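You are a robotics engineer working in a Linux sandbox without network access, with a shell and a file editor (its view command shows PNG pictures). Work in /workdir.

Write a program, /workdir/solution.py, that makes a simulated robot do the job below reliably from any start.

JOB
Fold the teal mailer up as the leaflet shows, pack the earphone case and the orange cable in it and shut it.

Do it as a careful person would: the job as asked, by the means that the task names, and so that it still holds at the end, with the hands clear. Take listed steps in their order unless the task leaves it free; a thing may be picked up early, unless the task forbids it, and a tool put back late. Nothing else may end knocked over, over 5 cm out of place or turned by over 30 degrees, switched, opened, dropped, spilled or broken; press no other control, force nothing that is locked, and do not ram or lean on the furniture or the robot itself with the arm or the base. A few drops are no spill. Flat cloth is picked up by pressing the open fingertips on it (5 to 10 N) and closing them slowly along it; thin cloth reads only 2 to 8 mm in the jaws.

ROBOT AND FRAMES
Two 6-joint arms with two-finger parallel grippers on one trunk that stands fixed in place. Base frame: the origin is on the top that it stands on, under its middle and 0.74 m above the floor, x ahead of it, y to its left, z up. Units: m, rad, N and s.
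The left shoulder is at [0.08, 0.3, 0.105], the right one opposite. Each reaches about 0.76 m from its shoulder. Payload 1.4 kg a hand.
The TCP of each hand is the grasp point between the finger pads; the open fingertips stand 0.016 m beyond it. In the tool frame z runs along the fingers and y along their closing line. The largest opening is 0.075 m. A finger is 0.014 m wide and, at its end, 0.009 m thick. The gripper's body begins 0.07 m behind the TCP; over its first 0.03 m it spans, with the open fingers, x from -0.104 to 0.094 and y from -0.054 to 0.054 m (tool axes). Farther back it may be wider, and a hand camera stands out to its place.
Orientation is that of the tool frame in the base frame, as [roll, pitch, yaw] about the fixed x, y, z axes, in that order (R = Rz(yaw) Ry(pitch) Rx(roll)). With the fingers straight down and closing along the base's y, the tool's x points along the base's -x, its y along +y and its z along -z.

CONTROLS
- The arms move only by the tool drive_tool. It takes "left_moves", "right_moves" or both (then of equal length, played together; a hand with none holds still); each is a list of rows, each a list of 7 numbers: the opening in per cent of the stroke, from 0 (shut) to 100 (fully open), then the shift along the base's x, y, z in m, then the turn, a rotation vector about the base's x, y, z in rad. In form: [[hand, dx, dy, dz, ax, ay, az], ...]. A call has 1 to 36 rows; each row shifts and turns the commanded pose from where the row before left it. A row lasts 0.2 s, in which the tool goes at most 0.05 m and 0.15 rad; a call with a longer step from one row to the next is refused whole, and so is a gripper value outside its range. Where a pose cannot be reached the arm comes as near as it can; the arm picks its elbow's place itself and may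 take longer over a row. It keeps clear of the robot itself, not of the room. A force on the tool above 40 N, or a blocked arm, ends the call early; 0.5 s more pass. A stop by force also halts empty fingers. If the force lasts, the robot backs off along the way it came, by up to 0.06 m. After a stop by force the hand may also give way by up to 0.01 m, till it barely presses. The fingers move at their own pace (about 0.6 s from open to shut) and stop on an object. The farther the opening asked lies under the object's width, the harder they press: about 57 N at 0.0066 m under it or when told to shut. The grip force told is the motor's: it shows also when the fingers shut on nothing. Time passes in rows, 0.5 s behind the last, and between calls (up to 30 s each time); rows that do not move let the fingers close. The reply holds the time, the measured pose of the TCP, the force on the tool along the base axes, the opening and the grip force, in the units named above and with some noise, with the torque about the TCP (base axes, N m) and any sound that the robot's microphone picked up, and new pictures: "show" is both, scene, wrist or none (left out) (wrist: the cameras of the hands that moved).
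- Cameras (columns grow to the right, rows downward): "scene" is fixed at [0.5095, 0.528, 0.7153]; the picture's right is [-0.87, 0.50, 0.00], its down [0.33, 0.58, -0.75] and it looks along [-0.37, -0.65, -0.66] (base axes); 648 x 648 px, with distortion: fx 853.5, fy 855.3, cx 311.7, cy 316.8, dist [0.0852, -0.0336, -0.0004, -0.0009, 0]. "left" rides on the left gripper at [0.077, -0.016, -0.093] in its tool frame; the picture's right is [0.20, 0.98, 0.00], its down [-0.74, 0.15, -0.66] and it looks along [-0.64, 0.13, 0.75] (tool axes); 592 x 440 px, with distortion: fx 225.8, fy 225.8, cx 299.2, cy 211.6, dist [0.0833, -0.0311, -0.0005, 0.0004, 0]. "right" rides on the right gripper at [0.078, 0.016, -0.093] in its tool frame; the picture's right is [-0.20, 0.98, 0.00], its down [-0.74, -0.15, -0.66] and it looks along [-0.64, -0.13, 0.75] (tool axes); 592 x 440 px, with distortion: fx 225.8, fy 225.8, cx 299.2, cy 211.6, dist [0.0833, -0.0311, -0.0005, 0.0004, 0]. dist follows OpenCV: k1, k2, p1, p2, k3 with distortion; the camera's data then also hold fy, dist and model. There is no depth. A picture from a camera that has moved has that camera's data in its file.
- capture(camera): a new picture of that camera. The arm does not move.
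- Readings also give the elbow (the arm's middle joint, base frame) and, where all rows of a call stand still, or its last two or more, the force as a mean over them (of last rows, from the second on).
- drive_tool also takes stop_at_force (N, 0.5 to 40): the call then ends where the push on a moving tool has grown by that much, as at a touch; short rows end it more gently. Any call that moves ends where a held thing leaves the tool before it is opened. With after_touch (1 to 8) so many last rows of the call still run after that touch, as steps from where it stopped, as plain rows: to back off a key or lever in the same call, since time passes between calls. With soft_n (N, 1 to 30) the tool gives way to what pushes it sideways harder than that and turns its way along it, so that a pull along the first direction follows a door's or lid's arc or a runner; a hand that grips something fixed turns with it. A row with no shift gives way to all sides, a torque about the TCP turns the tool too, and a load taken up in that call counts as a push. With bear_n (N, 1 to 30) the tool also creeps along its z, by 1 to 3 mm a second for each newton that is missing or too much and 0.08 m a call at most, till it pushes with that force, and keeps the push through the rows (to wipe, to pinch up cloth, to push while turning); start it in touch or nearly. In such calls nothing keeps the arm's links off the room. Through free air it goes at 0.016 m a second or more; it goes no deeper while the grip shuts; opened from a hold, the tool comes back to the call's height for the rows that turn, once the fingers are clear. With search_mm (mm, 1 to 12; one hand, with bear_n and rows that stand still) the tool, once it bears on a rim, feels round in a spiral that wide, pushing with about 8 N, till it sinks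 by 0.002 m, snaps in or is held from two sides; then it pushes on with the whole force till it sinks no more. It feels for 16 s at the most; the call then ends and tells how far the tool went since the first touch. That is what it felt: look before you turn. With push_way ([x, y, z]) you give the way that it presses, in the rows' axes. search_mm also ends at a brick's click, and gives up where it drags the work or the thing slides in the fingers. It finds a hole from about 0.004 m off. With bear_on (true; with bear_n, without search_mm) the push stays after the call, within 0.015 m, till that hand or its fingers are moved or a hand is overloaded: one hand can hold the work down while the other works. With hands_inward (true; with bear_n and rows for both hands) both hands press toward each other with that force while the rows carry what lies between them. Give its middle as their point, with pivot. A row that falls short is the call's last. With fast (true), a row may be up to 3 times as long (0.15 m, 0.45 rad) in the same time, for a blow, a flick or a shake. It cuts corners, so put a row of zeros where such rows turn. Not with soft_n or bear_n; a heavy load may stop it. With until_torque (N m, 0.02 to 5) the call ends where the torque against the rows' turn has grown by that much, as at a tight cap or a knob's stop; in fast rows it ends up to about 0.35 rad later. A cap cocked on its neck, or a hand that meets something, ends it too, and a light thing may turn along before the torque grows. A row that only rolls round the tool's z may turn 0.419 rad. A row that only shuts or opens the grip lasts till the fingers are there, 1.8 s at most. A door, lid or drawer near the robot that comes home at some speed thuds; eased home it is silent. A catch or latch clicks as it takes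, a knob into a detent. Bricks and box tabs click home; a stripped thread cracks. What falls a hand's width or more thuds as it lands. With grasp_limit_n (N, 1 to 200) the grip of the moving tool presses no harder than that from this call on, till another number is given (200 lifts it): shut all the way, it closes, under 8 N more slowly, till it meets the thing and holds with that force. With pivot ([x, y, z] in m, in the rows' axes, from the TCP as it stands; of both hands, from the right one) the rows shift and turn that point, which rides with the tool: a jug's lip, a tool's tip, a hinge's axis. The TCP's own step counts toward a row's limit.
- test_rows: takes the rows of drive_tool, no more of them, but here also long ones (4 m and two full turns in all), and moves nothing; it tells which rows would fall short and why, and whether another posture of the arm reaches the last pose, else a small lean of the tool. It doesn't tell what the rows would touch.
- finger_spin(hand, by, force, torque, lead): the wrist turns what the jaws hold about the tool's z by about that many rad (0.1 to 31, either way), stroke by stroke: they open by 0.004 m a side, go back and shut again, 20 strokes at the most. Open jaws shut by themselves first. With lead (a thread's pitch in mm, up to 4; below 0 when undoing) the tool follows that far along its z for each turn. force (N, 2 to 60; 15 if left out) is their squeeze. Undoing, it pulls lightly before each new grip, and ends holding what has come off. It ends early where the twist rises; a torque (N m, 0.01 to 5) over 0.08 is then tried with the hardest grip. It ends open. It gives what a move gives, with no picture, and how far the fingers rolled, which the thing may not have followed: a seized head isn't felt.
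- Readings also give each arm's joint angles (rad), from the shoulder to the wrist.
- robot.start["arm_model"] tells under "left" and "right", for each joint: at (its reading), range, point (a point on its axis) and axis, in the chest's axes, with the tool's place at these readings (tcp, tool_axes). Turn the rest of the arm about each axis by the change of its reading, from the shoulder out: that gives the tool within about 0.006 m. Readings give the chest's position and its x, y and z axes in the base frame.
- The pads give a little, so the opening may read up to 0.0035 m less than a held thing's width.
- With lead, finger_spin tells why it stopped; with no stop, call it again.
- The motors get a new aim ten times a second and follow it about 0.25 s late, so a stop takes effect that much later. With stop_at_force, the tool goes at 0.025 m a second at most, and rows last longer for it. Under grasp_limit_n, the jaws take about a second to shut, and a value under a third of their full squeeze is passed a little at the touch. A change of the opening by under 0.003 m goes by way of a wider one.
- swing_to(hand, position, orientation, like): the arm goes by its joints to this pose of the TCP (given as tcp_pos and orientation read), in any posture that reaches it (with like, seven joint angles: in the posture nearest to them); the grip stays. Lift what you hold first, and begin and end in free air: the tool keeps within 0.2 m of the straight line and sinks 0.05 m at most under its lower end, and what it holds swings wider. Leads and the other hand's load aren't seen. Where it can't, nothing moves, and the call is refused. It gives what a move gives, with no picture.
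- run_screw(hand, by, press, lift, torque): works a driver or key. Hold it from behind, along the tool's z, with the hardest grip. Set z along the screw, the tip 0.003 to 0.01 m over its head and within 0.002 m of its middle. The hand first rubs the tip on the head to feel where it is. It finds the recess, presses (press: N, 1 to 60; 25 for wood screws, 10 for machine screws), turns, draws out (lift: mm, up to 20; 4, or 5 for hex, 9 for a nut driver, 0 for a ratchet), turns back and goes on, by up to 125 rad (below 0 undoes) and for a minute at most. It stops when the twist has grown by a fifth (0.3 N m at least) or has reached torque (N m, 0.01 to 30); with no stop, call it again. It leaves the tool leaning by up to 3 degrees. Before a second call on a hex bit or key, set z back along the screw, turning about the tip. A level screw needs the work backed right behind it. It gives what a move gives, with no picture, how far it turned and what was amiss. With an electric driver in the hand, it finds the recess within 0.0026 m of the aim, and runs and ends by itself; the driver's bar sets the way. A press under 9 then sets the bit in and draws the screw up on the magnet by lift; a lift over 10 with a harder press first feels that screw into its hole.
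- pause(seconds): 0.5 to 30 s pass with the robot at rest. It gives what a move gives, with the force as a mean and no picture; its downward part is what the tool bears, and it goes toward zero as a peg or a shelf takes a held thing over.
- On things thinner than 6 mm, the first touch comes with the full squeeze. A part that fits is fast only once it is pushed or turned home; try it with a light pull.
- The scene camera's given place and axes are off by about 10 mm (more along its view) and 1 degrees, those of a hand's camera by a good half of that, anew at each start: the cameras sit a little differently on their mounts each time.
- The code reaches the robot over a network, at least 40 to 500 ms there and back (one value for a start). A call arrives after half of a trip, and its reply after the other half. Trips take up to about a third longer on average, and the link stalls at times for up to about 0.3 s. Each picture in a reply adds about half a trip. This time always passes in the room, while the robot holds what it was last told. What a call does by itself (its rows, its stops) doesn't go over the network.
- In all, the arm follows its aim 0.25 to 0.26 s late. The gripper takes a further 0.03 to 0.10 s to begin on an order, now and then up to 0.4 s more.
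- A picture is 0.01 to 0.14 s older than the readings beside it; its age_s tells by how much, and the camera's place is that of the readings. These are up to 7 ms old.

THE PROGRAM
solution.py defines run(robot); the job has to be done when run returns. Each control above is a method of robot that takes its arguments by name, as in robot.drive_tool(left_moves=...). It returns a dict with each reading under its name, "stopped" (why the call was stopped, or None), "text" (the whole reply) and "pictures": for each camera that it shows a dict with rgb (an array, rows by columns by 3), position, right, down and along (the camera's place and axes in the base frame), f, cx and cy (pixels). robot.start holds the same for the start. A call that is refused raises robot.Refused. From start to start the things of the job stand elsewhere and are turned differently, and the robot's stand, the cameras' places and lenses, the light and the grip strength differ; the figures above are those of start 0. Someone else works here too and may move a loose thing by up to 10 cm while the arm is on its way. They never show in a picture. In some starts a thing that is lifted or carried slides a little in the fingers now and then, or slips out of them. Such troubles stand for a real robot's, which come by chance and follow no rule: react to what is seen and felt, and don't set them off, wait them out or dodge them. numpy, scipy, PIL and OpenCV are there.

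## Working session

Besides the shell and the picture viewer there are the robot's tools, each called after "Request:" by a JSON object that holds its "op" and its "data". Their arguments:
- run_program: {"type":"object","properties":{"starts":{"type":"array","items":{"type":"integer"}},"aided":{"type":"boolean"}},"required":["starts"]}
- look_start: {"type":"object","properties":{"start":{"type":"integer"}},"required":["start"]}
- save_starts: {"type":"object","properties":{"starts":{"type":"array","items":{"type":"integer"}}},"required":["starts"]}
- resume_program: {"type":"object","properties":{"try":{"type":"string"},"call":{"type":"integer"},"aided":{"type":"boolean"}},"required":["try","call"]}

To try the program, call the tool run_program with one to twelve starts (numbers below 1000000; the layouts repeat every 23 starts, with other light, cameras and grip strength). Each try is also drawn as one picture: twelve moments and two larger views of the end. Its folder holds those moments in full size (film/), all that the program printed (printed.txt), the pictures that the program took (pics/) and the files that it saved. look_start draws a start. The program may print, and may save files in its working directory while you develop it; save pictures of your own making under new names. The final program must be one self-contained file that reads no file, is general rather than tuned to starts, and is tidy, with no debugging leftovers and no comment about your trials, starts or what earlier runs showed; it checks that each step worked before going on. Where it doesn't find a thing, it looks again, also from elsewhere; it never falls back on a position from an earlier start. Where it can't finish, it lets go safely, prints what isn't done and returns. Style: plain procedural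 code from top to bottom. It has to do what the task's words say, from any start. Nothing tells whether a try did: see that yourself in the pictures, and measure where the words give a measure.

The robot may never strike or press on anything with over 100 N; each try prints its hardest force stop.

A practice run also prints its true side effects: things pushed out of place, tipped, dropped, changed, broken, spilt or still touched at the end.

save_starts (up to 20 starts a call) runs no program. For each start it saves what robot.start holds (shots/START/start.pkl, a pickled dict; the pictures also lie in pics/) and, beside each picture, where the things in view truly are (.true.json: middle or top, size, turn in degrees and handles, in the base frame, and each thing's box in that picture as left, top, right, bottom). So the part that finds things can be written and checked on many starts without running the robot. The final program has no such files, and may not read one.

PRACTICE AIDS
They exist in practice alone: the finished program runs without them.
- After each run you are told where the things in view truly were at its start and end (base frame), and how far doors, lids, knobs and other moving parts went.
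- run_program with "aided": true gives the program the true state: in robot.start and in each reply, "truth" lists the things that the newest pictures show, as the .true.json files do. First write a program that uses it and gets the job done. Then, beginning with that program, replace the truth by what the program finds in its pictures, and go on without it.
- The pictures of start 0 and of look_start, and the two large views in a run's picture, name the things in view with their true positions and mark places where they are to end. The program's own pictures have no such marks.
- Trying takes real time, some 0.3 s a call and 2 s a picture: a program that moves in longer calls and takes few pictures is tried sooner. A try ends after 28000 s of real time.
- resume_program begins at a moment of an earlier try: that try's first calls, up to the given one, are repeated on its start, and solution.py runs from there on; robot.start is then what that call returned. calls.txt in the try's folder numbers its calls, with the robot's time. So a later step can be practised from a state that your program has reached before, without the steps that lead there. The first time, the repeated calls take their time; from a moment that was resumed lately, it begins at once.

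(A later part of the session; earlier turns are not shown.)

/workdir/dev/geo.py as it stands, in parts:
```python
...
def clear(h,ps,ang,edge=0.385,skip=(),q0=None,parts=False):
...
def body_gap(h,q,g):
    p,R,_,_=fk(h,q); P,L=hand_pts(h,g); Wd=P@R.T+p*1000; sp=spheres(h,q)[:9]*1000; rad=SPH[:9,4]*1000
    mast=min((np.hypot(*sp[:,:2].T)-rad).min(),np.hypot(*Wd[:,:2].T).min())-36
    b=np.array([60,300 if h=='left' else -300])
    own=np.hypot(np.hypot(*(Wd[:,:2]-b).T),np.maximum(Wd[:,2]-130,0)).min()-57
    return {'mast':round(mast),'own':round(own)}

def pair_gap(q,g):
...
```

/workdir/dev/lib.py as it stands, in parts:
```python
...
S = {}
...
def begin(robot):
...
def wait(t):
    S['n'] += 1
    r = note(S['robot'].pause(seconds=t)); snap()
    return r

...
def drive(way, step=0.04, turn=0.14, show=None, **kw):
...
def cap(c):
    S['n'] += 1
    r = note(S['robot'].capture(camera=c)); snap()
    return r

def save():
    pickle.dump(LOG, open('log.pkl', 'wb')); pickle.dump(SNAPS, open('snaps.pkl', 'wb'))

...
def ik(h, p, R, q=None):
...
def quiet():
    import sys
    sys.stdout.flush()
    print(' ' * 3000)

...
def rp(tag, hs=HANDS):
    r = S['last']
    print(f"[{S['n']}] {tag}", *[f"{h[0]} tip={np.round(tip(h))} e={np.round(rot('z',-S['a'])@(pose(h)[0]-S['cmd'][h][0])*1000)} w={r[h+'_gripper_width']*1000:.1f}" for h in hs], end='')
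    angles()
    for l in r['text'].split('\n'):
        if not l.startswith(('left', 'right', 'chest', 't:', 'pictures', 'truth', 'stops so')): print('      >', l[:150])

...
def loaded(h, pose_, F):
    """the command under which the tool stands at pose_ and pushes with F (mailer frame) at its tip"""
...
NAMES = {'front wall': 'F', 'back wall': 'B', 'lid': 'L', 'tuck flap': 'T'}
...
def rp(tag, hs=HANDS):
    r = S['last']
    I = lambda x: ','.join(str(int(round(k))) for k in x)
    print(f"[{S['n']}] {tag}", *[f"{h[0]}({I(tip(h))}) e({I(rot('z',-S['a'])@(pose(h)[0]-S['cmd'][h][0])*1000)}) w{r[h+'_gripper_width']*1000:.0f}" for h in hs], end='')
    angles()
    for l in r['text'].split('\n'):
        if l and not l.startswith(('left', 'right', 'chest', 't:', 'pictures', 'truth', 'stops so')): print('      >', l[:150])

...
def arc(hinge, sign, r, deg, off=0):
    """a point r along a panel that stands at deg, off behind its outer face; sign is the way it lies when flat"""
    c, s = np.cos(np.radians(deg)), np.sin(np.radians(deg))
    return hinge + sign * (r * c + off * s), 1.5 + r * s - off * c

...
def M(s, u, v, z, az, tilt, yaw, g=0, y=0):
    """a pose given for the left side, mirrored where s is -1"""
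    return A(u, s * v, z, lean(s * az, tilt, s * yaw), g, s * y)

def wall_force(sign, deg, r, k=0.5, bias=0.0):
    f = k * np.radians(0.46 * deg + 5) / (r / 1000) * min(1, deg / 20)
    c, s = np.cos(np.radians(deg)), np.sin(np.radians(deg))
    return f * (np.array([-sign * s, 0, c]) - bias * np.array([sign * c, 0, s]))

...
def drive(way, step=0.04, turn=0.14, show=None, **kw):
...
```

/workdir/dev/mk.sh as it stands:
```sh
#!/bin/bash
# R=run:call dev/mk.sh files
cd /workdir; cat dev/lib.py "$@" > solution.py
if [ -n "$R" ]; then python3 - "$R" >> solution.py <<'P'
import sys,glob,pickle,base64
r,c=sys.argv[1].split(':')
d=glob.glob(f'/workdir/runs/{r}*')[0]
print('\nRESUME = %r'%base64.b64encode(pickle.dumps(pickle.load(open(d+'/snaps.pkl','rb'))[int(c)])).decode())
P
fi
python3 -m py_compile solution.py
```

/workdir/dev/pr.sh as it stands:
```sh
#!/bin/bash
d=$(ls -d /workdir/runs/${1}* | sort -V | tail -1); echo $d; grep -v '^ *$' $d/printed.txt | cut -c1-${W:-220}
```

View /tmp/a.png

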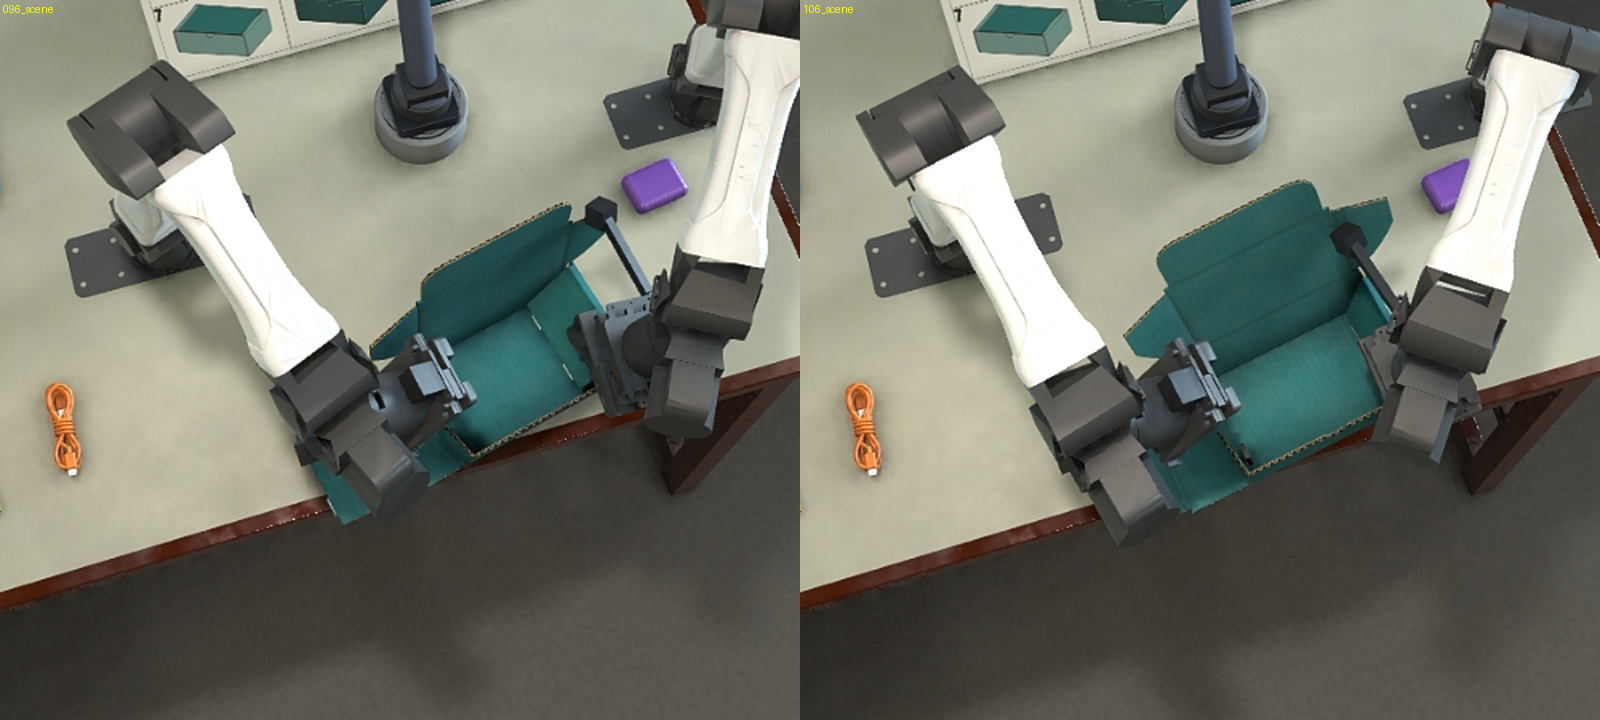

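View /workdir/start0/pics/000_scene.png

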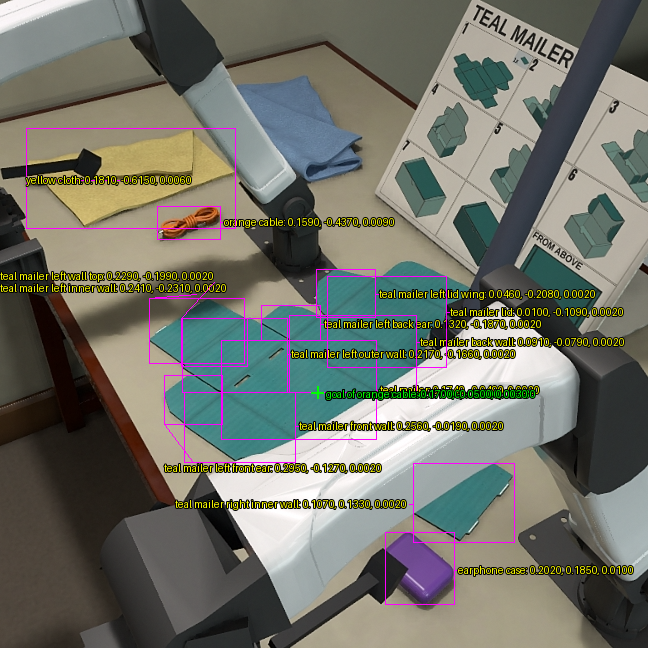

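```bash
cd /workdir; python3 - <<'E'
import pickle,glob,os
for d in sorted(glob.glob('runs/0*')):
    try: L=pickle.load(open(d+'/log.pkl','rb'))
    except Exception as e: continue
    seq={}
    for r in L:
        t=r.get('truth')
        if not t: continue
        for x in (t['things'] if isinstance(t,dict) else t):
            n=x['name'].replace('teal mailer ','')
            if n in('front wall','back wall') and 'now' in x:
                s=seq.setdefault(n[0],[]); v=round(x['now'])
                if not s or abs(s[-1]-v)>2: s.append(v)
    o={k:v for k,v in seq.items() if max(v)>120}
    if o: print(os.path.basename(d),o)
E
dev/pr.sh 036 | cut -c1-170; python3 - <<'E'
import pickle
L=pickle.load(open('/workdir/runs/052_start16/log.pkl','rb'))
t=L[1]['truth']
for x in (t['things'] if isinstance(t,dict) else t)[:8]: print(x)
E
```

```text
025_start16 {'f': [0, 34, 69, 106, 136, 140, 144, 147, 83]}
026_start16 {'f': [0, 92, 135, 138, 77]}
028_start16 {'f': [0, -5, -2, 109, 143, 77]}
029_start16 {'f': [0, 102, 143, 76]}
030_start16 {'f': [-2, 1, 100, 143, 76]}
031_start16 {'b': [103, 121, 128, 63, 70, 45, 21, 36], 'f': [-2, 104, 143, 76, 106, 103, 91, 108, 76]}
036_start16 {'f': [-2, 104, 143, 76, 89, 77, 89, 77, 74]}
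/workdir/runs/036_start16
[10] wing l(9,60,3) e(18,-50,85) w0 r(18,-86,105) e(-8,2,3) w75   [341, 29, 2] 89.0 0 B=104 F=-2 L=5 Wr=21
[11] back l(9,60,3) e(18,-50,86) w0 r(-102,-78,105) e(0,0,0) w75   [341, 29, 2] 89.0 0 B=48 F=-2 Wr=8
[13] hold l(15,110,6) e(8,-51,85) w0 r(-102,-78,105) e(0,0,0) w75   [341, 29, 2] 89.0 0 B=48 F=-2 Wr=8
[14] wing l(16,110,6) e(8,-50,85) w0 r(18,-84,106) e(-9,3,4) w75   [341, 29, 2] 90.0 0 L=2 Wr=17
[15] wing l(16,110,6) e(8,-50,85) w0 r(46,-88,78) e(-7,1,2) w75   [341, 29, 2] 90.0 0 L=2 Wr=19
[16] wing l(16,110,6) e(8,-50,85) w0 r(61,-86,55) e(-10,4,10) w75   [341, 29, 2] 90.0 0 EBl=-4 EBr=-3 L=8 Wr=23
[17] wing l(16,111,6) e(8,-50,85) w0 r(65,-86,46) e(-12,6,28) w75   [342, 29, 2] 90.0 0 EBl=-8 EBr=-8 L=11 Wr=34
[18] out l(16,110,6) e(8,-50,85) w0 r(-62,-167,117) e(-1,0,-1) w75   [342, 29, 2] 90.0 0 B=72 F=-2 Wr=14
[19] off l(13,109,26) e(-1,-3,1) w0 r(-2,-186,120) e(-2,0,-1) w75   [342, 29, 2] 90.0 0 B=72 F=-2 Wr=14
[21] hold l(-16,-6,-4) e(53,-56,53) w0 r(133,-54,19) e(-5,-4,-1) w0   [341, 29, 2] 90.0 0 B=72 F=-2 Wr=14
[22] under r(121,-38,-24) e(11,-3,5) w0   [341, 29, 2] 90.0 0 B=72 Wr=14
[23] fold 90 l(-16,-7,-4) e(53,-56,54) w0 r(52,-35,48) e(15,-4,-6) w0   [341, 29, 2] 90.0 0 B=72 F=104 Wr=14
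[24] fold r(24,-38,26) e(40,20,43) w0   [341, 29, 2] 90.0 0 B=72 EFl=-17 EFr=-17 F=143 Wr=14
[25] back l(-16,-7,-4) e(53,-56,54) w0 r(96,-35,83) e(-1,0,0) w0   [341, 29, 2] 90.0 0 B=72 EFl=-6 EFr=-6 F=76 Wr=14
[26] off l(20,150,89) e(0,0,-1) w0 r(73,-44,91) e(-2,1,-4) w75   [341, 29, 2] 90.0 0 B=72 EFl=-6 EFr=-6 F=76 Wr=14
[27] pinch r(56,-45,20) e(-2,0,-2) w3   [337, 23, 2] 94.0 0 B=68 EFl=-5 EFr=-6 F=89
[28] ready l(89,132,23) e(0,2,1) w0   [337, 23, 2] 94.0 0 B=68 EFl=-5 EFr=-6 F=89
[29] ear l(26,105,24) e(7,17,-8) w0   [333, 22, 2] 95.0 0 B=68 EFl=93 EFr=-6 F=88
[30] ear l(36,63,32) e(-16,11,-8) w0   [340, 20, 2] 93.0 0 B=67 EFl=162 EFr=-6 F=88
[31] ear l(53,57,30) e(-25,10,-11) w0   [352, 19, 2] 91.0 1 B=67 EFl=172 EFr=-6 F=89
[32] out l(19,129,81) e(-1,-1,-4) w0   [349, 22, 2] 92.0 0 B=67 EFl=91 EFr=-6 F=89
[35] pinch l(58,44,21) e(0,-1,-1) w2   [341, 23, 2] 88.0 0 B=66 EFl=91 EFr=-6 F=89
[36] ready r(87,-128,23) e(-2,2,1) w0   [341, 23, 2] 88.0 0 B=66 EFl=91 EFr=-6 F=88
[37] ear r(24,-95,30) e(4,-9,-4) w0   [332, 25, 2] 86.0 0 B=66 EFl=91 EFr=111 F=88 Wr=14
[38] ear r(39,-60,33) e(-14,-10,-9) w0   [340, 26, 2] 88.0 0 B=65 EFl=91 EFr=163 F=88 Wr=14
[39] ear r(57,-55,32) e(-20,-9,-9) w0   [353, 27, 2] 91.0 0 B=65 EFl=91 EFr=172 F=90 Wr=14
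[40] out r(17,-128,82) e(-3,2,-3) w0   [352, 26, 2] 90.0 0 B=65 EFl=91 EFr=91 F=90 Wr=14
[41] shift l(55,43,23) e(-2,-2,1) w2 r(-5,-128,82) e(-3,3,-3) w0   [359, 21, 3] 88.0 1 B=65 EFl=91 EFr=91 F=87 Wr=14
[42] grip r(-102,-70,94) e(-5,0,-1) w3   [359, 22, 3] 88.0 1 B=64 EFl=91 EFr=91 F=88 Wr=2
[43] upright l(57,47,23) e(-1,-1,1) w2 r(-60,-73,99) e(28,47,67) w2   [360, 22, 3] 88.0 1 B=88 EFl=91 EFr=91 F=87 L=-3 Wr=2
[44] free l(66,44,89) e(0,-1,-1) w30 r(-60,-73,99) e(28,47,67) w2   [359, 22, 2] 88.0 0 B=87 EFl=91 EFr=91 F=77 L=-3
[45] ready l(-87,131,21) e(1,-1,-3) w0   [359, 23, 2] 88.0 0 B=87 EBl=2 EFl=91 EFr=91 L=-3
[46] ear l(-43,61,25) e(10,4,-4) w0 r(-59,-74,99) e(29,47,67) w2   [359, 23, 2] 88.0 0 B=87 EBl=172 EFl=91 F=77 L=-3
[47] out l(-10,148,91) e(0,-2,1) w0 r(-59,-74,99) e(29,47,67) w2   [360, 22, 2] 88.0 0 B=87 EBl=90 EFl=86 EFr=91 L=-3
[48] grip l(-61,68,100) e(-3,-2,-4) w2   [362, 21, 2] 87.0 0 B=87 EBl=90 EFl=86 EFr=91 L=-3 Wr=2
[49] both l(-57,71,96) e(21,-38,51) w2 r(-59,-74,99) e(30,47,67) w3   [362, 21, 2] 87.0 0 B=88 EBl=90 EFl=86 EFr=91 L=-3 Wr=2
[50] ungrip r(-67,-151,132) e(-4,-1,-4) w45   [362, 21, 2] 87.0 0 B=87 EBl=90 EFl=86 L=-3 Wr=7
[51] ready r(-91,-131,22) e(-3,1,-2) w0   [362, 21, 2] 87.0 0 B=87 EBl=90 EFl=86 L=-3 Wr=7
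[52] ear l(-62,71,96) e(20,-38,52) w2 r(-42,-66,24) e(12,-7,-3) w0   [364, 22, 2] 88.0 0 B=85 EBl=90 EBr=172 EFl=86 EFr=91 Wr=6
[53] out l(-62,71,96) e(20,-38,51) w2 r(-13,-150,88) e(-3,0,-2) w0   [364, 22, 2] 87.0 0 B=85 EBl=90 EBr=89 EFl=86 EFr=91 Wr=8
[54] stop l(-68,72,91) e(25,-50,62) w2 r(-15,-151,88) e(-3,0,-1) w0   [363, 21, 2] 87.0 0 B=85 EBl=90 EBr=88 EFr=91 L=-6 Wr=8
[55] under l(-67,73,91) e(25,-50,62) w2 r(38,-204,-30) e(0,-1,-2) w0   [363, 22, 2] 87.0 0 B=85 EBl=90 EFl=86 EFr=91 L=-6
[56] lifted l(-67,73,91) e(25,-50,62) w2 r(31,-200,29) e(1,-2,-6) w0   [363, 22, 5] 87.0 3 B=88 Cr=7 EBl=90 EBr=88 EFl=86 EFr=91 Ir=6 L=-6 Or=13
[57] raise l(-67,73,91) e(25,-49,62) w2 r(12,-134,103) e(1,-4,-7) w0   [363, 22, 9] 87.0 7 B=92 Cr=7 EBl=90 EBr=88 EFl=86 EFr=91 Ir=6 L=-6 Or=63 Wr=8
[58] open l(-63,85,85) e(29,-38,57) w2 r(27,-129,82) e(14,-22,-1) w74   [391, 41, 22] 91.0 21 B=86 Cr=8 EBl=89 EBr=88 EFl=86 EFr=90 Ir=7 L=14 Or=62 Wl=2 Wr=3
[59] curl l(-80,110,56) e(12,-14,30) w2 r(45,-98,65) e(33,-24,6) w74   [404, 74, 29] 95.0 30 B=54 Cr=63 EBl=89 EBr=88 EFr=90 Ir=10 L=60 Or=30 Wl=3 Wr=26
[60] roll l(-78,117,47) e(14,-8,21) w2 r(17,-59,62) e(7,8,19) w62   [408, 82, 40] 95.0 38 B=45 Cr=99 EBl=89 EBr=99 EFr=94 Ir=8 L=77 Or=51 Wl=2 Wr=9
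[61] roll l(-77,117,46) e(15,-8,20) w2 r(40,-46,57) e(25,14,29) w42   [419, 83, 19] 94.0 14 B=19 Cr=100 EBl=89 EBr=88 EFr=128 Ir=8 L=79 Or=65 Wr=9
[62] roll l(-77,117,46) e(15,-8,20) w2 r(51,-40,54) e(31,17,34) w24   [420, 83, 6] 94.0 3 B=4 Cr=108 EBl=89 EBr=88 EFr=158 F=74 Ir=4 L=79 Or=77 Wr=9
[63] roll l(-75,119,43) e(17,-6,18) w2 r(47,-59,45) e(28,7,30) w13   [421, 81, 8] 92.0 4 Cr=158 EBl=89 EBr=88 EFr=158 Ir=7 L=82 Or=68 Wr=9
[64] shut l(-76,118,43) e(16,-7,17) w2 r(46,-58,44) e(29,19,26) w8   [421, 81, 8] 92.0 4 Cr=159 EBl=89 EBr=88 EFr=158 Ir=6 L=82 Or=68 Wr=9
{'name': 'teal mailer', 'centre': [0.311, 0.017, 0.002], 'size': [0.186, 0.113, 0.003], 'yaw': 95.0, 'tilt': 0, 'foot_top_z': [0.0, 0.003]}
{'name': 'earphone case', 'centre': [0.148, 0.215, 0.01], 'size': [0.062, 0.046, 0.02], 'yaw': 98.0, 'tilt': 0, 'foot_top_z': [0.0, 0.02]}
{'name': 'teal mailer inside', 'top': [0.307, 0.017, 0.003], 'size': [0.142, 0.086], 'yaw': 95.0}
{'name': 'orange cable', 'centre': [0.228, -0.438, 0.009], 'size': [0.102, 0.029, 0.019], 'yaw': 178.0, 'tilt': 0, 'foot_top_z': [0.0, 0.019]}
{'name': 'teal mailer right wall top', 'centre': [0.303, 0.109, 0.068], 'moves': 'turns', 'axis': [1.0, 0.09, 0.0], 'pivot': [0.303, 0.11, 0.065], 'now': 9.0, 'shut_open': [90.0, 0.0]}
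{'name': 'teal mailer left front ear', 'centre': [0.351, -0.07, 0.033], 'handles': [[0.332, -0.072, 0.029]], 'moves': 'turns', 'axis': [-0.03, 0.0, -1.0], 'pivot': [0.376, -0.067, 0.034], 'now': 89.4, 'shut_open': [90.0, 0.0]}
{'name': 'teal mailer right inner wall', 'centre': [0.304, 0.099, 0.101], 'handles': [[0.304, 0.093, 0.123]], 'moves': 'turns', 'axis': [1.0, 0.09, 0.0], 'pivot': [0.303, 0.108, 0.071], 'now': 7.7, 'shut_open': [90.0, 0.0]}
{'name': 'teal mailer right outer wall', 'centre': [0.303, 0.11, 0.033], 'moves': 'turns', 'axis': [1.0, 0.09, 0.0], 'pivot': [0.303, 0.11, 0.002], 'now': 90.4, 'shut_open': [90.0, 0.0]}
```

```bash
cd /workdir; cat dev/dry.py dev/geo.py
```

```text
"""kinematic dry run of solution.py: python3 dev/dry.py START"""
import sys,json,os,pickle,numpy as np,importlib.util,io,contextlib
from scipy.spatial.transform import Rotation as Rot
sys.path.insert(0,'/workdir/dev')
spec=importlib.util.spec_from_file_location('sol','/workdir/solution.py'); sol=importlib.util.module_from_spec(spec); spec.loader.exec_module(sol)
s=sys.argv[1]
import geo
class Fake:
    Refused=ValueError
    def __init__(o):
        o.start=pickle.load(open(f'/workdir/shots/{s}/start.pkl','rb'))
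        o.start['truth']=json.load(open(f'/workdir/shots/{s}/pics/000_scene.true.json'))['things']
        o.r={k:v for k,v in o.start.items() if k!='truth'}; o.p=None; o.n=0
    def init(o):
        if o.p is None:
            o.p={h:[np.array(x) for x in sol.S['cmd'][h]] for h in sol.HANDS}; o.q={h:sol.ik(h,*o.p[h])[0] for h in sol.HANDS}; o.g=dict(sol.S['grip'])
    def out(o):
        o.init()
        for h in sol.HANDS:
            o.r[h+'_tcp_pos']=list(o.p[h][0]); o.r[h+'_orientation']=list(Rot.from_matrix(o.p[h][1]).as_euler('xyz')); q=o.q[h]; o.r[h+'_joint angles']=[q[0],q[1],0,*q[2:]]; o.r[h+'_gripper_width']=o.g[h]*0.00075
        return dict(o.r,text='')
    def drive_tool(o,left_moves=None,right_moves=None,**kw):
        o.init(); M={'left':left_moves,'right':right_moves}; worst={}; col=(9,''); near={}
        for i in range(len(left_moves or right_moves)):
            for h in M:
                if M[h]:
                    r=M[h][i]; o.g[h]=r[0]; o.p[h]=[o.p[h][0]+r[1:4],Rot.from_rotvec(r[4:]).as_matrix()@o.p[h][1]]
                    q,m=sol.ik(h,*o.p[h],o.q[h])
                    if m>-9: o.q[h]=q
                    for nm,d in geo.body_gap(h,o.q[h],o.g[h]).items():
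                        if d<8 and d<near.get((h[0],nm,''),(99,))[0]: near[h[0],nm,'']=(d,i)
                    if sol.S.get('ang') is not None:
                        geo.S.update(c=sol.S['c'],a=sol.S['a'])
                        for d,a,l in geo.clear(h,(*o.p[h],o.g[h]),sol.S['ang'],q0=o.q[h],parts=True)[1]:
                            if d<(4 if l!='fing' else -0.5) and d<near.get((h[0],a,l),(99,))[0]: near[h[0],a,l]=(d,i)
                    if m<worst.get(h,(0.04,))[0]: worst[h]=(m,i,np.round(q,2))
            if True:
                c=geo.pair_gap(o.q,o.g)
                if c[0]<col[0]: col=(*c,i)
        for h,w in worst.items(): print('DRY call',sol.S['n'],h,'margin %.2f row %d'%w[:2],w[2],file=sys.stderr)
        if near: print('DRY call',sol.S['n'],'near',' '.join('%s:%s/%s=%d@%d'%(*k,*v) for k,v in near.items()),file=sys.stderr)
        if col[0]<0.004: print('DRY call',sol.S['n'],'gap %.3f %s row %d'%col,file=sys.stderr)
        return o.out()
    def pause(o,**k): return o.out()
    def capture(o,camera): return {'stopped':None,'text':'','pictures':o.start['pictures']}
    def test_rows(o,**k): return {'text':'every row is in reach'}
os.chdir('/tmp'); sol.DRY=True
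with contextlib.redirect_stdout(io.StringIO()): sol.run(Fake())
print('dry ok')
"""offline clearance tools"""
import sys; sys.path.insert(0,'/workdir/dev')
from lib import *
import lib
load_arms(ARMS0); S['c']=np.array([0.356,0,0]); S['a']=0; S['n']=0
import functools
@functools.lru_cache(None)
def _hand_pts(h,g):
    w=g*0.375; P=[];L=[]
    for s in (1,-1):
        for d in np.r_[0:87:5]:
            t=min(9+0.29*d,16.5)
            for x in np.linspace(-7-0.78*d,7,2+d//8):
                for y in (0,t): P.append((x,s*(w+y),17-d)); L.append('tip' if d<15 else 'fing')
    for z in (-70,-77,-85,-100):
        for x in np.linspace(-104,10,20):
            for y in (np.linspace(-54,54,19) if z==-70 or x in(-104,10) else (-54,54)): P.append((x,y,z)); L.append('body')
    sy=-16 if h=='left' else 16
    for x in np.linspace(64,96,6):
        for y in np.linspace(-18,18,7):
            for z in np.linspace(-86,-118,6): P.append((x,sy+y,z+(x-64)*0.2)); L.append('cam')
    for f in np.linspace(0,1,10): P.append((10+55*f,sy*f,-125+10*f));L.append('cam')
    return np.array(P,float),np.array(L)
def hand_pts(h,g): return _hand_pts(h,int(round(g/4)*4))
def poly_dist(Q,poly):
    poly=np.array(poly,float); a=poly; b=np.roll(poly,-1,0); e=b-a
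    d=Q[:,None,:2]-a; t=np.clip((d*e).sum(-1)/(e*e).sum(-1),0,1); dd=np.linalg.norm(d-t[...,None]*e,axis=-1).min(1)
    y=Q[:,1:2]; cr=((a[:,1]>y)!=(b[:,1]>y))&(Q[:,0:1]<a[:,0]+(y-a[:,1])*e[:,0]/np.where(e[:,1]==0,1e-9,e[:,1]))
    dd[cr.sum(1)%2==1]=0
    return np.hypot(dd,Q[:,2]-1.5)-1.5
def clear(h,ps,ang,edge=0.385,skip=(),q0=None,parts=False):
    p,R,g=ps; q,m=ik(h,p,R,q0)
    P,L=hand_pts(h,g); Wd=P@R.T+p*1000; rad=np.zeros(len(P))
    if m>-9:
        sp=spheres(h,q)[:9]*1000; Wd=np.r_[Wd,sp]; rad=np.r_[rad,SPH[:9,4]*1000]; L=np.r_[L,['arm']*9]
    M=(Wd-S['c']*1000)@rot('z',S['a']); out=[]
    k=L!='tip'
    for n,(Rr,t) in fold(ang).items():
        if n in skip: continue
        d=poly_dist((M-t)@Rr,PANELS[n][3])-rad; d[~k]=999; i=d.argmin(); out.append((round(d[i]),n,str(L[i])))
        if parts and L[i]=='fing': d[L=='fing']=999; i=d.argmin(); out.append((round(d[i]),n,str(L[i])))
    dt=np.hypot(np.maximum(Wd[:,0]-edge*1000,0),np.maximum(Wd[:,2],0))+np.minimum(Wd[:,2],0)*(Wd[:,0]<edge*1000)-rad; dt[~k]=999; i=dt.argmin(); out.append((round(dt[i]),'table',str(L[i])))
    out.sort()
    return round(float(m),2),out
def show(h,ps,ang,n=4,**k):
    m,o=clear(h,ps,ang,**k); return f'm={m} '+' '.join(f'{a}/{b}:{d}' for d,a,b in o[:n])

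def body_gap(h,q,g):
    p,R,_,_=fk(h,q); P,L=hand_pts(h,g); Wd=P@R.T+p*1000; sp=spheres(h,q)[:9]*1000; rad=SPH[:9,4]*1000
    mast=min((np.hypot(*sp[:,:2].T)-rad).min(),np.hypot(*Wd[:,:2].T).min())-36
    b=np.array([60,300 if h=='left' else -300])
    own=np.hypot(np.hypot(*(Wd[:,:2]-b).T),np.maximum(Wd[:,2]-130,0)).min()-57
    return {'mast':round(mast),'own':round(own)}

def pair_gap(q,g):
    P={}; sp={}
    for h in HANDS:
        p,R,_,_=fk(h,q[h]); P[h]=hand_pts(h,g[h])[0][::2]@R.T+p*1000; sp[h]=spheres(h,q[h])[:9]*1000
    rad=SPH[:9,4]*1000
    from scipy.spatial import cKDTree
    out=[(cKDTree(P['left']).query(P['right'])[0].min()-4,'hands')]
    for a,b in (HANDS,HANDS[::-1]):
        d=np.linalg.norm(P[a][:,None]-sp[b],axis=-1)-rad; out.append((d.min()-3,a[0]+'hand-'+b[0]+str(d.min(0).argmin())))
    g0=self_gap(q); out.append((g0[0]*1000,g0[1]))
    d,n=min(out); return d/1000,n
```

```bash
cd /workdir; cat > dev/tl.py <<'E'
#!/usr/bin/env python3
"""tl.py run names... : timeline of hinge angles"""
import pickle,glob,sys
sys.path.insert(0,'/workdir/dev')
from lib import NAMES
d=sorted(glob.glob('/workdir/runs/'+sys.argv[1]+'*'))[-1]
L=pickle.load(open(d+'/log.pkl','rb'))
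for i,r in enumerate(L):
    t=r.get('truth')
    if not t: continue
    a={NAMES.get(x['name'].replace('teal mailer ','')):x['now'] for x in (t['things'] if isinstance(t,dict) else t) if 'now' in x}
    print(i,'t=%.1f'%r.get('t',-1),' '.join(f'{n}={a[n]:.1f}' for n in sys.argv[2:] if n in a))
E
chmod +x dev/tl.py; dev/tl.py 025 F EFl EFr | tail -22; dev/tl.py 036 F B EFl EFr EBl EBr L| head -32; grep -n "" runs/025*/solution.py | tail -25 | cut -c1-250
```

```text
0 t=15.1 F=-0.3 EFl=-1.6 EFr=-1.3
1 t=19.0 F=-0.3 EFl=-1.6 EFr=-1.3
2 t=23.4 F=-0.3 EFl=-1.6 EFr=-1.3
3 t=25.0 F=0.5 EFl=-1.6 EFr=-1.3
4 t=25.8 F=2.3 EFl=-1.5 EFr=-1.3
5 t=27.5 F=34.5 EFl=-1.5 EFr=-1.3
6 t=28.9 F=69.1 EFl=-1.5 EFr=-1.3
7 t=30.4 F=105.5 EFl=-1.5 EFr=-1.3
8 t=31.8 F=135.5 EFl=-2.0 EFr=-2.0
9 t=33.2 F=140.2 EFl=-10.2 EFr=-10.2
10 t=34.4 F=143.5 EFl=-18.2 EFr=-18.2
11 t=35.6 F=146.7 EFl=-27.3 EFr=-27.3
12 t=-1.0 F=147.0 EFl=-27.9 EFr=-27.9
13 t=39.3 F=82.9 EFl=-10.9 EFr=-10.9
14 t=43.5 F=82.9 EFl=-10.9 EFr=-10.9
15 t=-1.0 F=82.9 EFl=-10.9 EFr=-10.9
0 t=26.4 F=-1.6 B=7.4 EFl=-0.8 EBl=1.3 EBr=0.0 L=2.6
1 t=30.6 F=-1.6 B=103.8 EFl=-0.8 EBl=1.3 EBr=0.0 L=5.1
2 t=33.2 F=-1.6 B=47.7 EFl=-0.8 EBl=1.3 EBr=0.0 L=1.1
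3 t=35.8 F=-1.6 B=47.7 EFl=-0.8 EBl=1.3 EBr=0.0 L=1.1
4 t=39.4 F=-1.5 B=47.5 EFl=-0.8 EBl=1.3 EBr=0.0 L=1.1
5 t=42.2 EFl=-0.8 EBl=1.3 EBr=0.0 L=2.2
6 t=43.4 EFl=-0.8 EFr=-1.1 EBl=0.9 EBr=0.0 L=2.3
7 t=44.7 EFl=-0.8 EFr=-1.1 EBl=-4.0 EBr=-3.1 L=8.2
8 t=45.8 EFl=-0.8 EFr=-1.1 EBl=-8.0 EBr=-7.8 L=11.0
9 t=51.4 F=-1.5 B=72.5 EFl=-0.8 EBl=-1.1 EBr=-1.1
10 t=54.8 F=-1.5 B=72.5 EFl=-0.8 EBl=-1.1 EBr=-1.1
11 t=58.4 F=-1.5 B=72.5 EFl=-0.8 EFr=-1.1 EBl=-1.1 EBr=-1.1 L=1.2
12 t=62.4 F=-1.5 B=72.4 EFl=-0.8 EFr=-1.1 EBl=-1.1 EBr=-1.1 L=1.2
13 t=64.0 F=0.2 B=72.4 EFl=-0.8 EFr=-1.1 EBl=-1.1 EBr=-1.1 L=1.2
14 t=67.2 F=103.8 B=72.4 EFl=-0.8 EFr=-1.1 EBl=-1.1 EBr=-1.1 L=1.2
15 t=69.8 F=143.2 B=72.4 EFl=-17.2 EFr=-17.2 EBl=-1.1 EBr=-1.1 L=1.2
16 t=73.1 F=76.4 B=72.4 EFl=-5.6 EFr=-5.6 EBl=-1.1 EBr=-1.1 L=1.2
17 t=78.3 F=76.4 B=72.3 EFl=-5.6 EFr=-5.6 EBl=-1.1
18 t=82.8 F=88.6 B=68.5 EFl=-5.4 EFr=-5.6 EBl=-1.1 EBr=-1.1
19 t=84.2 F=88.6 B=68.5 EFl=-5.4 EFr=-5.6 EBl=-1.1 EBr=-1.1
20 t=87.0 F=88.3 B=68.0 EFl=92.8 EFr=-5.6 EBl=-1.1 EBr=-1.1
21 t=88.8 F=87.8 B=67.3 EFl=162.3 EFr=-5.6 EBl=-1.1 EBr=-1.1
22 t=90.0 F=89.2 B=67.2 EFl=172.0 EFr=-5.6 EBl=-1.1 EBr=-1.0
23 t=93.0 F=89.2 B=66.9 EFl=90.8 EFr=-5.5 EBl=-1.1 EBr=-1.0
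24 t=95.2 F=76.6 B=66.7 EFl=90.8 EFr=-5.5 EBl=-1.1 EBr=-1.0
25 t=96.4 F=76.6 EFl=90.8 EFr=-5.5 EBl=-1.1 EBr=-1.0
26 t=102.0 F=88.6 B=65.6 EFl=90.7 EFr=-5.5 EBl=-1.1 EBr=-1.0
27 t=103.4 F=88.5 B=65.6 EFl=90.7 EFr=-5.5 EBl=-1.1 EBr=-1.0
28 t=106.2 F=88.2 B=65.5 EFl=90.7 EFr=110.8 EBl=-1.1 EBr=-1.0
29 t=108.0 F=88.1 B=65.3 EFl=90.7 EFr=163.2 EBl=-1.1 EBr=-1.0
30 t=109.2 F=89.7 B=65.2 EFl=90.7 EFr=172.0 EBl=-1.1 EBr=-1.0
31 t=112.0 F=89.6 B=65.2 EFl=90.7 EFr=90.7 EBl=-1.0 EBr=-1.0
326:    if fmax is not None: f = fmax
327:    c, s = np.cos(np.radians(deg)), np.sin(np.radians(deg))
328:    return A(u, v, z, R, g, y), [-sign * s * f, 0, c * f]
329:
330:def front_wall():
331:    frame()
332:    H=lambda z:A(-14,12,z,lean(-100,30,85))
333:    def P(f,az,tilt,r,off):
334:        ps,F=push_arc(56.5,1,35,r,f,off,lean(az,tilt,0)); return loaded('left',ps,F)
335:    R0=lean(88,62,0)
336:    drive([{'left':A(100,130,70,lean(100,30,0)),'right':H(60)},{'left':A(138,50,20,R0),'right':H(25)}]); hold('right',H,24); rp('hold')
337:    drive([{'left':A(136,35,-28,R0)},{'left':A(105,35,-28,lean(74,64,0))}],step=0.02); rp('under',['left'])
338:    for a in ((0,74,64,50,20),(30,75,64,50,13),(60,75,62,50,9),(90,72,58,50,9),(115,72,54,48,9),(140,75,50,48,8),(160,78,47,48,7),(180,80,45,48,6)):
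339:        drive([{'left':P(*a)}],step=0.012); rp('fold %d'%a[0]); print('       F',qerr('left')[1],qerr('right')[1])
340:    cap('left')
341:    B=lambda f,r,off:push_arc(56.5,1,35,r,f,off,lean(80,47,0))[0]
342:    drive([{'left':B(165,48,9)},{'left':B(140,48,10)},{'left':B(110,48,12)},{'left':B(80,48,14)},{'left':B(75,90,14)}],step=0.015); rp('back')
343:    drive([{'right':H(4),'step':0.015},{'right':H(70),'left':A(40,200,100,lean(110,20,0))},{'right':A(0,-150,120,lean(-100,10,60))}]); rp('off')
344:
345:def run(robot):
346:    begin(robot)
347:    front_wall(); cap('scene')
348:    save(); quiet()
349:
350:RESUME = 'gASVgBYAAAAAAAB9lCiMA2NtZJR9lCiMBGxlZnSUjBZudW1weS5fY29yZS5tdWx0aWFycmF5lIwMX3JlY29uc3RydWN0lJOUjAVudW1weZSMB25kYXJyYXmUk5RLAIWUQwFilIeUUpQoSwFLA4WUaAeMBWR0eXBllJOUjAJmOJSJiIeUUpQoSwOMATyUTk5OSv////9K/////0sAdJRiiUMYf2q8dJMY3D/D9Shcj8LF
```

```bash
cd /workdir; cat > dev/m.py <<'E'

def run(robot):
    begin(robot); S['ang']=None
    def P(f,az,tilt,r,off,k=0.45):
        u,z=arc(56.5,1,r,f,off); return loaded('right',M(-1,u,35,z,az,tilt,0),wall_force(1,f,r,k))
    def back():
        drive([{'right':P(f,80,47,r,off,0)} for f,r,off in ((135,48,10),(110,48,12),(80,48,14),(66,48,14))],step=0.012); rp('back',['right'])
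    def forth(*a):
        drive([{'right':P(*a)} for a in ((90,72,58,50,9),(115,72,54,48,9),(135,75,50,48,8),*a)],step=0.012); rp('fold',['right'])
    wait(10); rp('w',['right']); back()
    forth((155,77,48,48,7)); wait(25); rp('w',['right']); back()
    forth((155,80,44,48,7),(160,80,42,48,7,0.8)); back()
    forth((155,80,44,48,7),(165,80,40,48,7,1.2)); back()
    forth((155,80,44,48,7),(165,80,40,48,7,1.6)); cap('scene'); back()
    save(); quiet()
E
R=036:24 dev/mk.sh dev/p6.py dev/m.py; python3 dev/dry.py 16
```

```text
dry ok
```

Request:
{"op": "resume_program", "data": {"try": "036_start16", "call": 24, "aided": true}}

```text
start 16: the program ran to its end; ended at 145 s after 12 calls; force stops 1, the hardest at 43 N; side effects: none; picture: runs/053_start16/film.png
truly, at the start (base frame, m): teal mailer middle [0.182, -0.076, 0.002], turned 77.0 degrees; earphone case middle [0.148, 0.215, 0.01], turned 98.0 degrees; teal mailer inside top [0.179, -0.075, 0.003], turned 77.0 degrees; orange cable middle [0.228, -0.438, 0.009], turned 178.0 degrees; yellow cloth middle [0.181, -0.615, 0.006]; teal mailer right inner wall middle [0.226, 0.113, 0.002], turned to 0.0 degrees (shut 90.0, open 0.0); blue towel middle [-0.093, -0.617, 0.01]; teal mailer right wall top middle [0.218, 0.08, 0.002], turned to 0.0 degrees (shut 90.0, open 0.0); teal mailer left inner wall middle [0.139, -0.265, 0.002], turned to 0.0 degrees (shut 90.0, open 0.0); teal mailer right front ear middle [0.292, 0.017, 0.002], turned to -0.0 degrees (shut 90.0, open 0.0); teal mailer right outer wall middle [0.21, 0.046, 0.002], turned to -0.0 degrees (shut 90.0, open 0.0); teal mailer left wall top middle [0.147, -0.232, 0.002], turned to 0.0 degrees (shut 90.0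, open 0.0); teal mailer left front ear middle [0.241, -0.207, 0.002], turned to -0.0 degrees (shut 90.0, open 0.0); teal mailer left outer wall middle [0.155, -0.198, 0.002], turned to -0.0 degrees (shut 90.0, open 0.0); teal mailer right back ear middle [0.123, 0.056, 0.002], turned to 0.0 degrees (shut 90.0, open 0.0); teal mailer left back ear middle [0.072, -0.169, 0.002], turned to 0.0 degrees (shut 90.0, open 0.0)
truly, at the end (base frame, m): teal mailer middle [0.336, 0.029, 0.002], turned 89.0 degrees; earphone case middle [0.148, 0.215, 0.01], turned 98.0 degrees; teal mailer inside top [0.332, 0.029, 0.003], turned 89.0 degrees; orange cable middle [0.228, -0.438, 0.009], turned 178.0 degrees; teal mailer left front ear middle [0.404, -0.082, 0.033], turned to -37.6 degrees (shut 90.0, open 0.0); teal mailer back wall middle [0.269, 0.03, 0.031], turned to 69.1 degrees (shut 90.0, open 0.0); teal mailer front wall middle [0.39, 0.028, 0.033], turned to 94.9 degrees (shut 90.0, open 0.0); teal mailer left outer wall middle [0.335, -0.096, 0.002], turned to 0.1 degrees (shut 90.0, open 0.0); teal mailer left back ear middle [0.267, -0.085, 0.03], turned to -1.0 degrees (shut 90.0, open 0.0); teal mailer lid middle [0.238, 0.03, 0.112], turned to 0.8 degrees (shut 90.0, open 0.0); teal mailer left wall top middle [0.334, -0.131, 0.002], turned to -0.0 degrees (shut 90.0, open 0.0); teal mailer right outer wall middle [0.338, 0.154, 0.002], turned to 0.0 degrees (shut 90.0, open 0.0); teal mailer right back ear middle [0.27, 0.145, 0.03], turned to -1.0 degrees (shut 90.0, open 0.0); teal mailer right front ear middle [0.408, 0.137, 0.033], turned to -41.4 degrees (shut 90.0, open 0.0); teal mailer left lid wing middle [0.242, -0.075, 0.114], turned to 13.5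 degrees (shut 90.0, open 0.0); teal mailer left inner wall middle [0.334, -0.165, 0.002], turned to -0.0 degrees (shut 90.0, open 0.0)
truly, parts that move: teal mailer right inner wall turns from 90 (shut) to 0 (open) degrees: 0 at the start, 0 to 0 on the way, -0 at the end; teal mailer right wall top turns from 90 (shut) to 0 (open) degrees: 0 at the start, 0 to 0.3 on the way, 0.2 at the end; teal mailer left inner wall turns from 90 (shut) to 0 (open) degrees: 0 at the start, 0 to 0 on the way, -0 at the end; teal mailer right front ear turns from 90 (shut) to 0 (open) degrees: -0 at the start, -78.3 to 0.4 on the way, -41.4 at the end; teal mailer right outer wall turns from 90 (shut) to 0 (open) degrees: -0 at the start, -0 to 0.9 on the way, 0 at the end; teal mailer left wall top turns from 90 (shut) to 0 (open) degrees: 0 at the start, 0 to 0 on the way, -0 at the end; teal mailer left front ear turns from 90 (shut) to 0 (open) degrees: -0 at the start, -71.7 to -0 on the way, -37.6 at the end; teal mailer left outer wall turns from 90 (shut) to 0 (open) degrees: -0 at the start, -0 to 0.1 on the way, 0.1 at the end
```

```bash
cd /workdir; dev/pr.sh 053; dev/tl.py 053 F EFl EFr
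```

```text
/workdir/runs/053_start16
[25] w r(22,-38,24) e(38,20,41) w0   [341, 28, 2] 90.0 0 B=72 EFl=-28 EFr=-28 F=147 Wr=14
[26] back r(87,-36,39) e(-2,-1,0) w0   [341, 28, 2] 90.0 0 B=72 EFl=-13 EFr=-13 F=87 Wr=14
[27] fold r(18,-37,27) e(34,21,44) w0   [341, 28, 2] 90.0 0 B=72 EFl=-30 EFr=-30 F=148 Wr=14
[28] w r(17,-37,25) e(33,21,43) w0   [341, 28, 2] 89.0 0 B=72 EFl=-40 EFr=-37 F=150 Wr=14
[29] back r(87,-34,41) e(-2,1,1) w0   [341, 28, 2] 89.0 0 B=72 EFl=-21 EFr=-19 F=90 Wr=14
[30] fold r(12,-39,18) e(59,48,68) w0   [341, 28, 2] 89.0 0 B=72 EFl=-51 EFr=-43 F=153 Wr=14
[31] back r(88,-35,39) e(-1,0,0) w0   [341, 28, 2] 89.0 0 B=72 EFl=-25 EFr=-22 F=90 Wr=14
[32] fold r(7,-42,5) e(79,84,88) w0   [341, 28, 1] 89.0 0 B=72 EFl=-78 EFr=-72 F=161 Wr=14
[33] back r(87,-36,40) e(-1,-1,0) w0   [341, 28, 2] 89.0 0 B=72 EFl=-40 EFr=-37 F=94 Wr=14
STOPPED stopped in row 28 (right hand): the force on the tool passed its limit at 43 N (the readings are from after the stop); the commanded pose is now the measured one
[34] fold r(14,-32,28) e(0,0,0) w0   [337, 35, 2] 90.0 0 B=70 EFl=-52 EFr=-51 F=151 Wr=14
      > stopped in row 28 (right hand): the force on the tool passed its limit at 43 N (the readings are from after the stop); the commanded pose is now the m
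[36] back r(76,-46,22) e(-12,-10,-16) w0   [336, 29, 2] 89.0 0 B=69 EFl=-41 F=95 Wr=14
0 t=69.5 F=143.3 EFl=-17.4 EFr=-17.4
1 t=80.1 F=147.0 EFl=-27.9 EFr=-27.9
2 t=83.5 F=87.2 EFl=-13.0 EFr=-13.0
3 t=87.2 F=147.7 EFl=-29.8 EFr=-29.8
4 t=112.7 F=149.8 EFl=-40.2 EFr=-37.0
5 t=116.2 F=89.5 EFl=-21.1 EFr=-19.2
6 t=120.8 F=152.8 EFl=-50.6 EFr=-43.3
7 t=125.2 F=90.4 EFl=-24.6 EFr=-21.6
8 t=130.7 F=161.4 EFl=-78.3 EFr=-71.7
9 t=135.9 F=93.8 EFl=-39.7 EFr=-37.1
10 t=142.0 F=151.4 EFl=-52.5 EFr=-51.3
11 t=-1.0 F=151.8 EFl=-52.3
12 t=144.5 F=94.9 EFl=-41.4
```

```bash
cd /workdir; cat > /tmp/s1.py <<'E'
import sys; sys.path.insert(0,'/workdir/dev')
from geo import *
S['c']=np.array([0.341,0.03,0])
H2=M(1,14,112,2,88,54,0); qh=ik('left',*H2[:2])[0]
for B in (66,80,100,125,150):
    res=[]
    for v in (35,55):
      for az in (80,95,110,125,140):
        for tilt in (20,30,40,50,60):
          for yaw in (0,-30,-60,-90):
            u,z=arc(-56.5,-1,48,B,8)
            P=M(-1,u,v,z,az,tilt,yaw)
            m,o=clear('right',P,dict(B=B,Wr=14,EBr=-10 if B>140 else 0),parts=True)
            if m<0.05: continue
            o=[x for x in o if not (x[2]=='fing' and x[0]>=0)]
            q=ik('right',*P[:2])[0]
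            bg=min(body_gap('right',q,0).values())
            res.append((min(o[0][0],bg),v,az,tilt,yaw,m,o[0][1:],q))
    res.sort(key=lambda r:-r[0])
    print(B)
    for r in res[:9]: print('  ',r[:-1],round(pair_gap({'left':qh,'right':r[-1]},{'left':0,'right':0})[0]*1000))
E
time python3 /tmp/s1.py
```

```text
66
   (-1, 35, 80, 20, 0, 0.7, ('L', 'fing')) 165
   (-1, 35, 80, 20, -30, 0.68, ('B', 'fing')) 134
   (-1, 35, 80, 20, -60, 0.67, ('L', 'body')) 142
   (-1, 35, 80, 20, -90, 0.69, ('B', 'fing')) 133
   (-1, 35, 80, 30, 0, 0.86, ('B', 'fing')) 171
   (-1, 35, 80, 30, -30, 0.83, ('L', 'fing')) 154
   (-1, 35, 80, 30, -60, 0.83, ('L', 'body')) 161
   (-1, 35, 80, 30, -90, 0.85, ('B', 'fing')) 153
   (-1, 35, 80, 40, 0, 0.91, ('B', 'fing')) 171
80
   (19, 55, 140, 60, -90, 0.35, ('L', 'body')) 185
   (15, 35, 140, 60, -90, 0.41, ('L', 'body')) 168
   (3, 55, 140, 50, -90, 0.52, ('L', 'body')) 184
   (1, 35, 140, 50, -90, 0.59, ('L', 'body')) 167
   (1, 55, 125, 60, -90, 0.29, ('L', 'body')) 186
   (-1, 35, 80, 20, 0, 0.67, ('B', 'fing')) 166
   (-1, 35, 80, 20, -30, 0.64, ('B', 'fing')) 134
   (-1, 35, 80, 20, -60, 0.64, ('L', 'body')) 141
   (-1, 35, 80, 30, 0, 0.82, ('B', 'fing')) 167
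100
   (35, 55, 140, 50, -90, 0.55, ('Wr', 'body')) 178
   (31, 35, 140, 50, -90, 0.61, ('L', 'body')) 161
   (23, 35, 140, 60, -90, 0.43, ('table', 'cam')) 161
   (23, 55, 140, 60, -90, 0.37, ('table', 'cam')) 179
   (22, 55, 140, 40, -90, 0.74, ('L', 'body')) 178
   (21, 55, 140, 60, 0, 0.31, ('Wr', 'body')) 181
   (19, 55, 125, 50, -90, 0.51, ('Wr', 'body')) 179
   (18, 35, 140, 40, -90, 0.8, ('L', 'body')) 160
   (17, 35, 140, 50, -60, 0.63, ('T', 'body')) 161
125
   (59, 55, 140, 40, -90, 0.76, ('Wr', 'body')) 170
   (56, 55, 140, 40, -60, 0.79, ('L', 'body')) 171
   (55, 35, 140, 40, -90, 0.82, ('L', 'body')) 152
   (54, 35, 140, 40, -60, 0.86, ('L', 'body')) 152
   (49, 55, 140, 30, -90, 0.96, ('L', 'body')) 161
   (48, 55, 140, 50, 0, 0.53, ('Wr', 'body')) 174
   (47, 35, 140, 30, -90, 1.03, ('L', 'body')) 144
   (45, 55, 125, 40, -90, 0.74, ('Wr', 'body')) 171
   (41, 35, 125, 40, -90, 0.8, ('L', 'body')) 152
150
   (74, 55, 140, 20, -90, 0.85, ('L', 'body')) 133
   (73, 35, 140, 20, -90, 0.83, ('EBr', 'cam')) 115
   (73, 55, 140, 20, -60, 0.83, ('L', 'body')) 128
   (72, 35, 140, 20, -60, 0.81, ('L', 'body')) 111
   (72, 55, 140, 30, -60, 1.01, ('EBr', 'cam')) 147
   (69, 35, 140, 30, -60, 1.07, ('EBr', 'cam')) 131
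   (69, 55, 140, 30, -90, 0.96, ('EBr', 'cam')) 152
   (68, 55, 125, 30, -60, 1.01, ('EBr', 'cam')) 157
   (67, 35, 125, 20, -90, 0.84, ('EBr', 'cam')) 122
real	0m52.759s
user	0m49.244s
sys	0m2.800s
```

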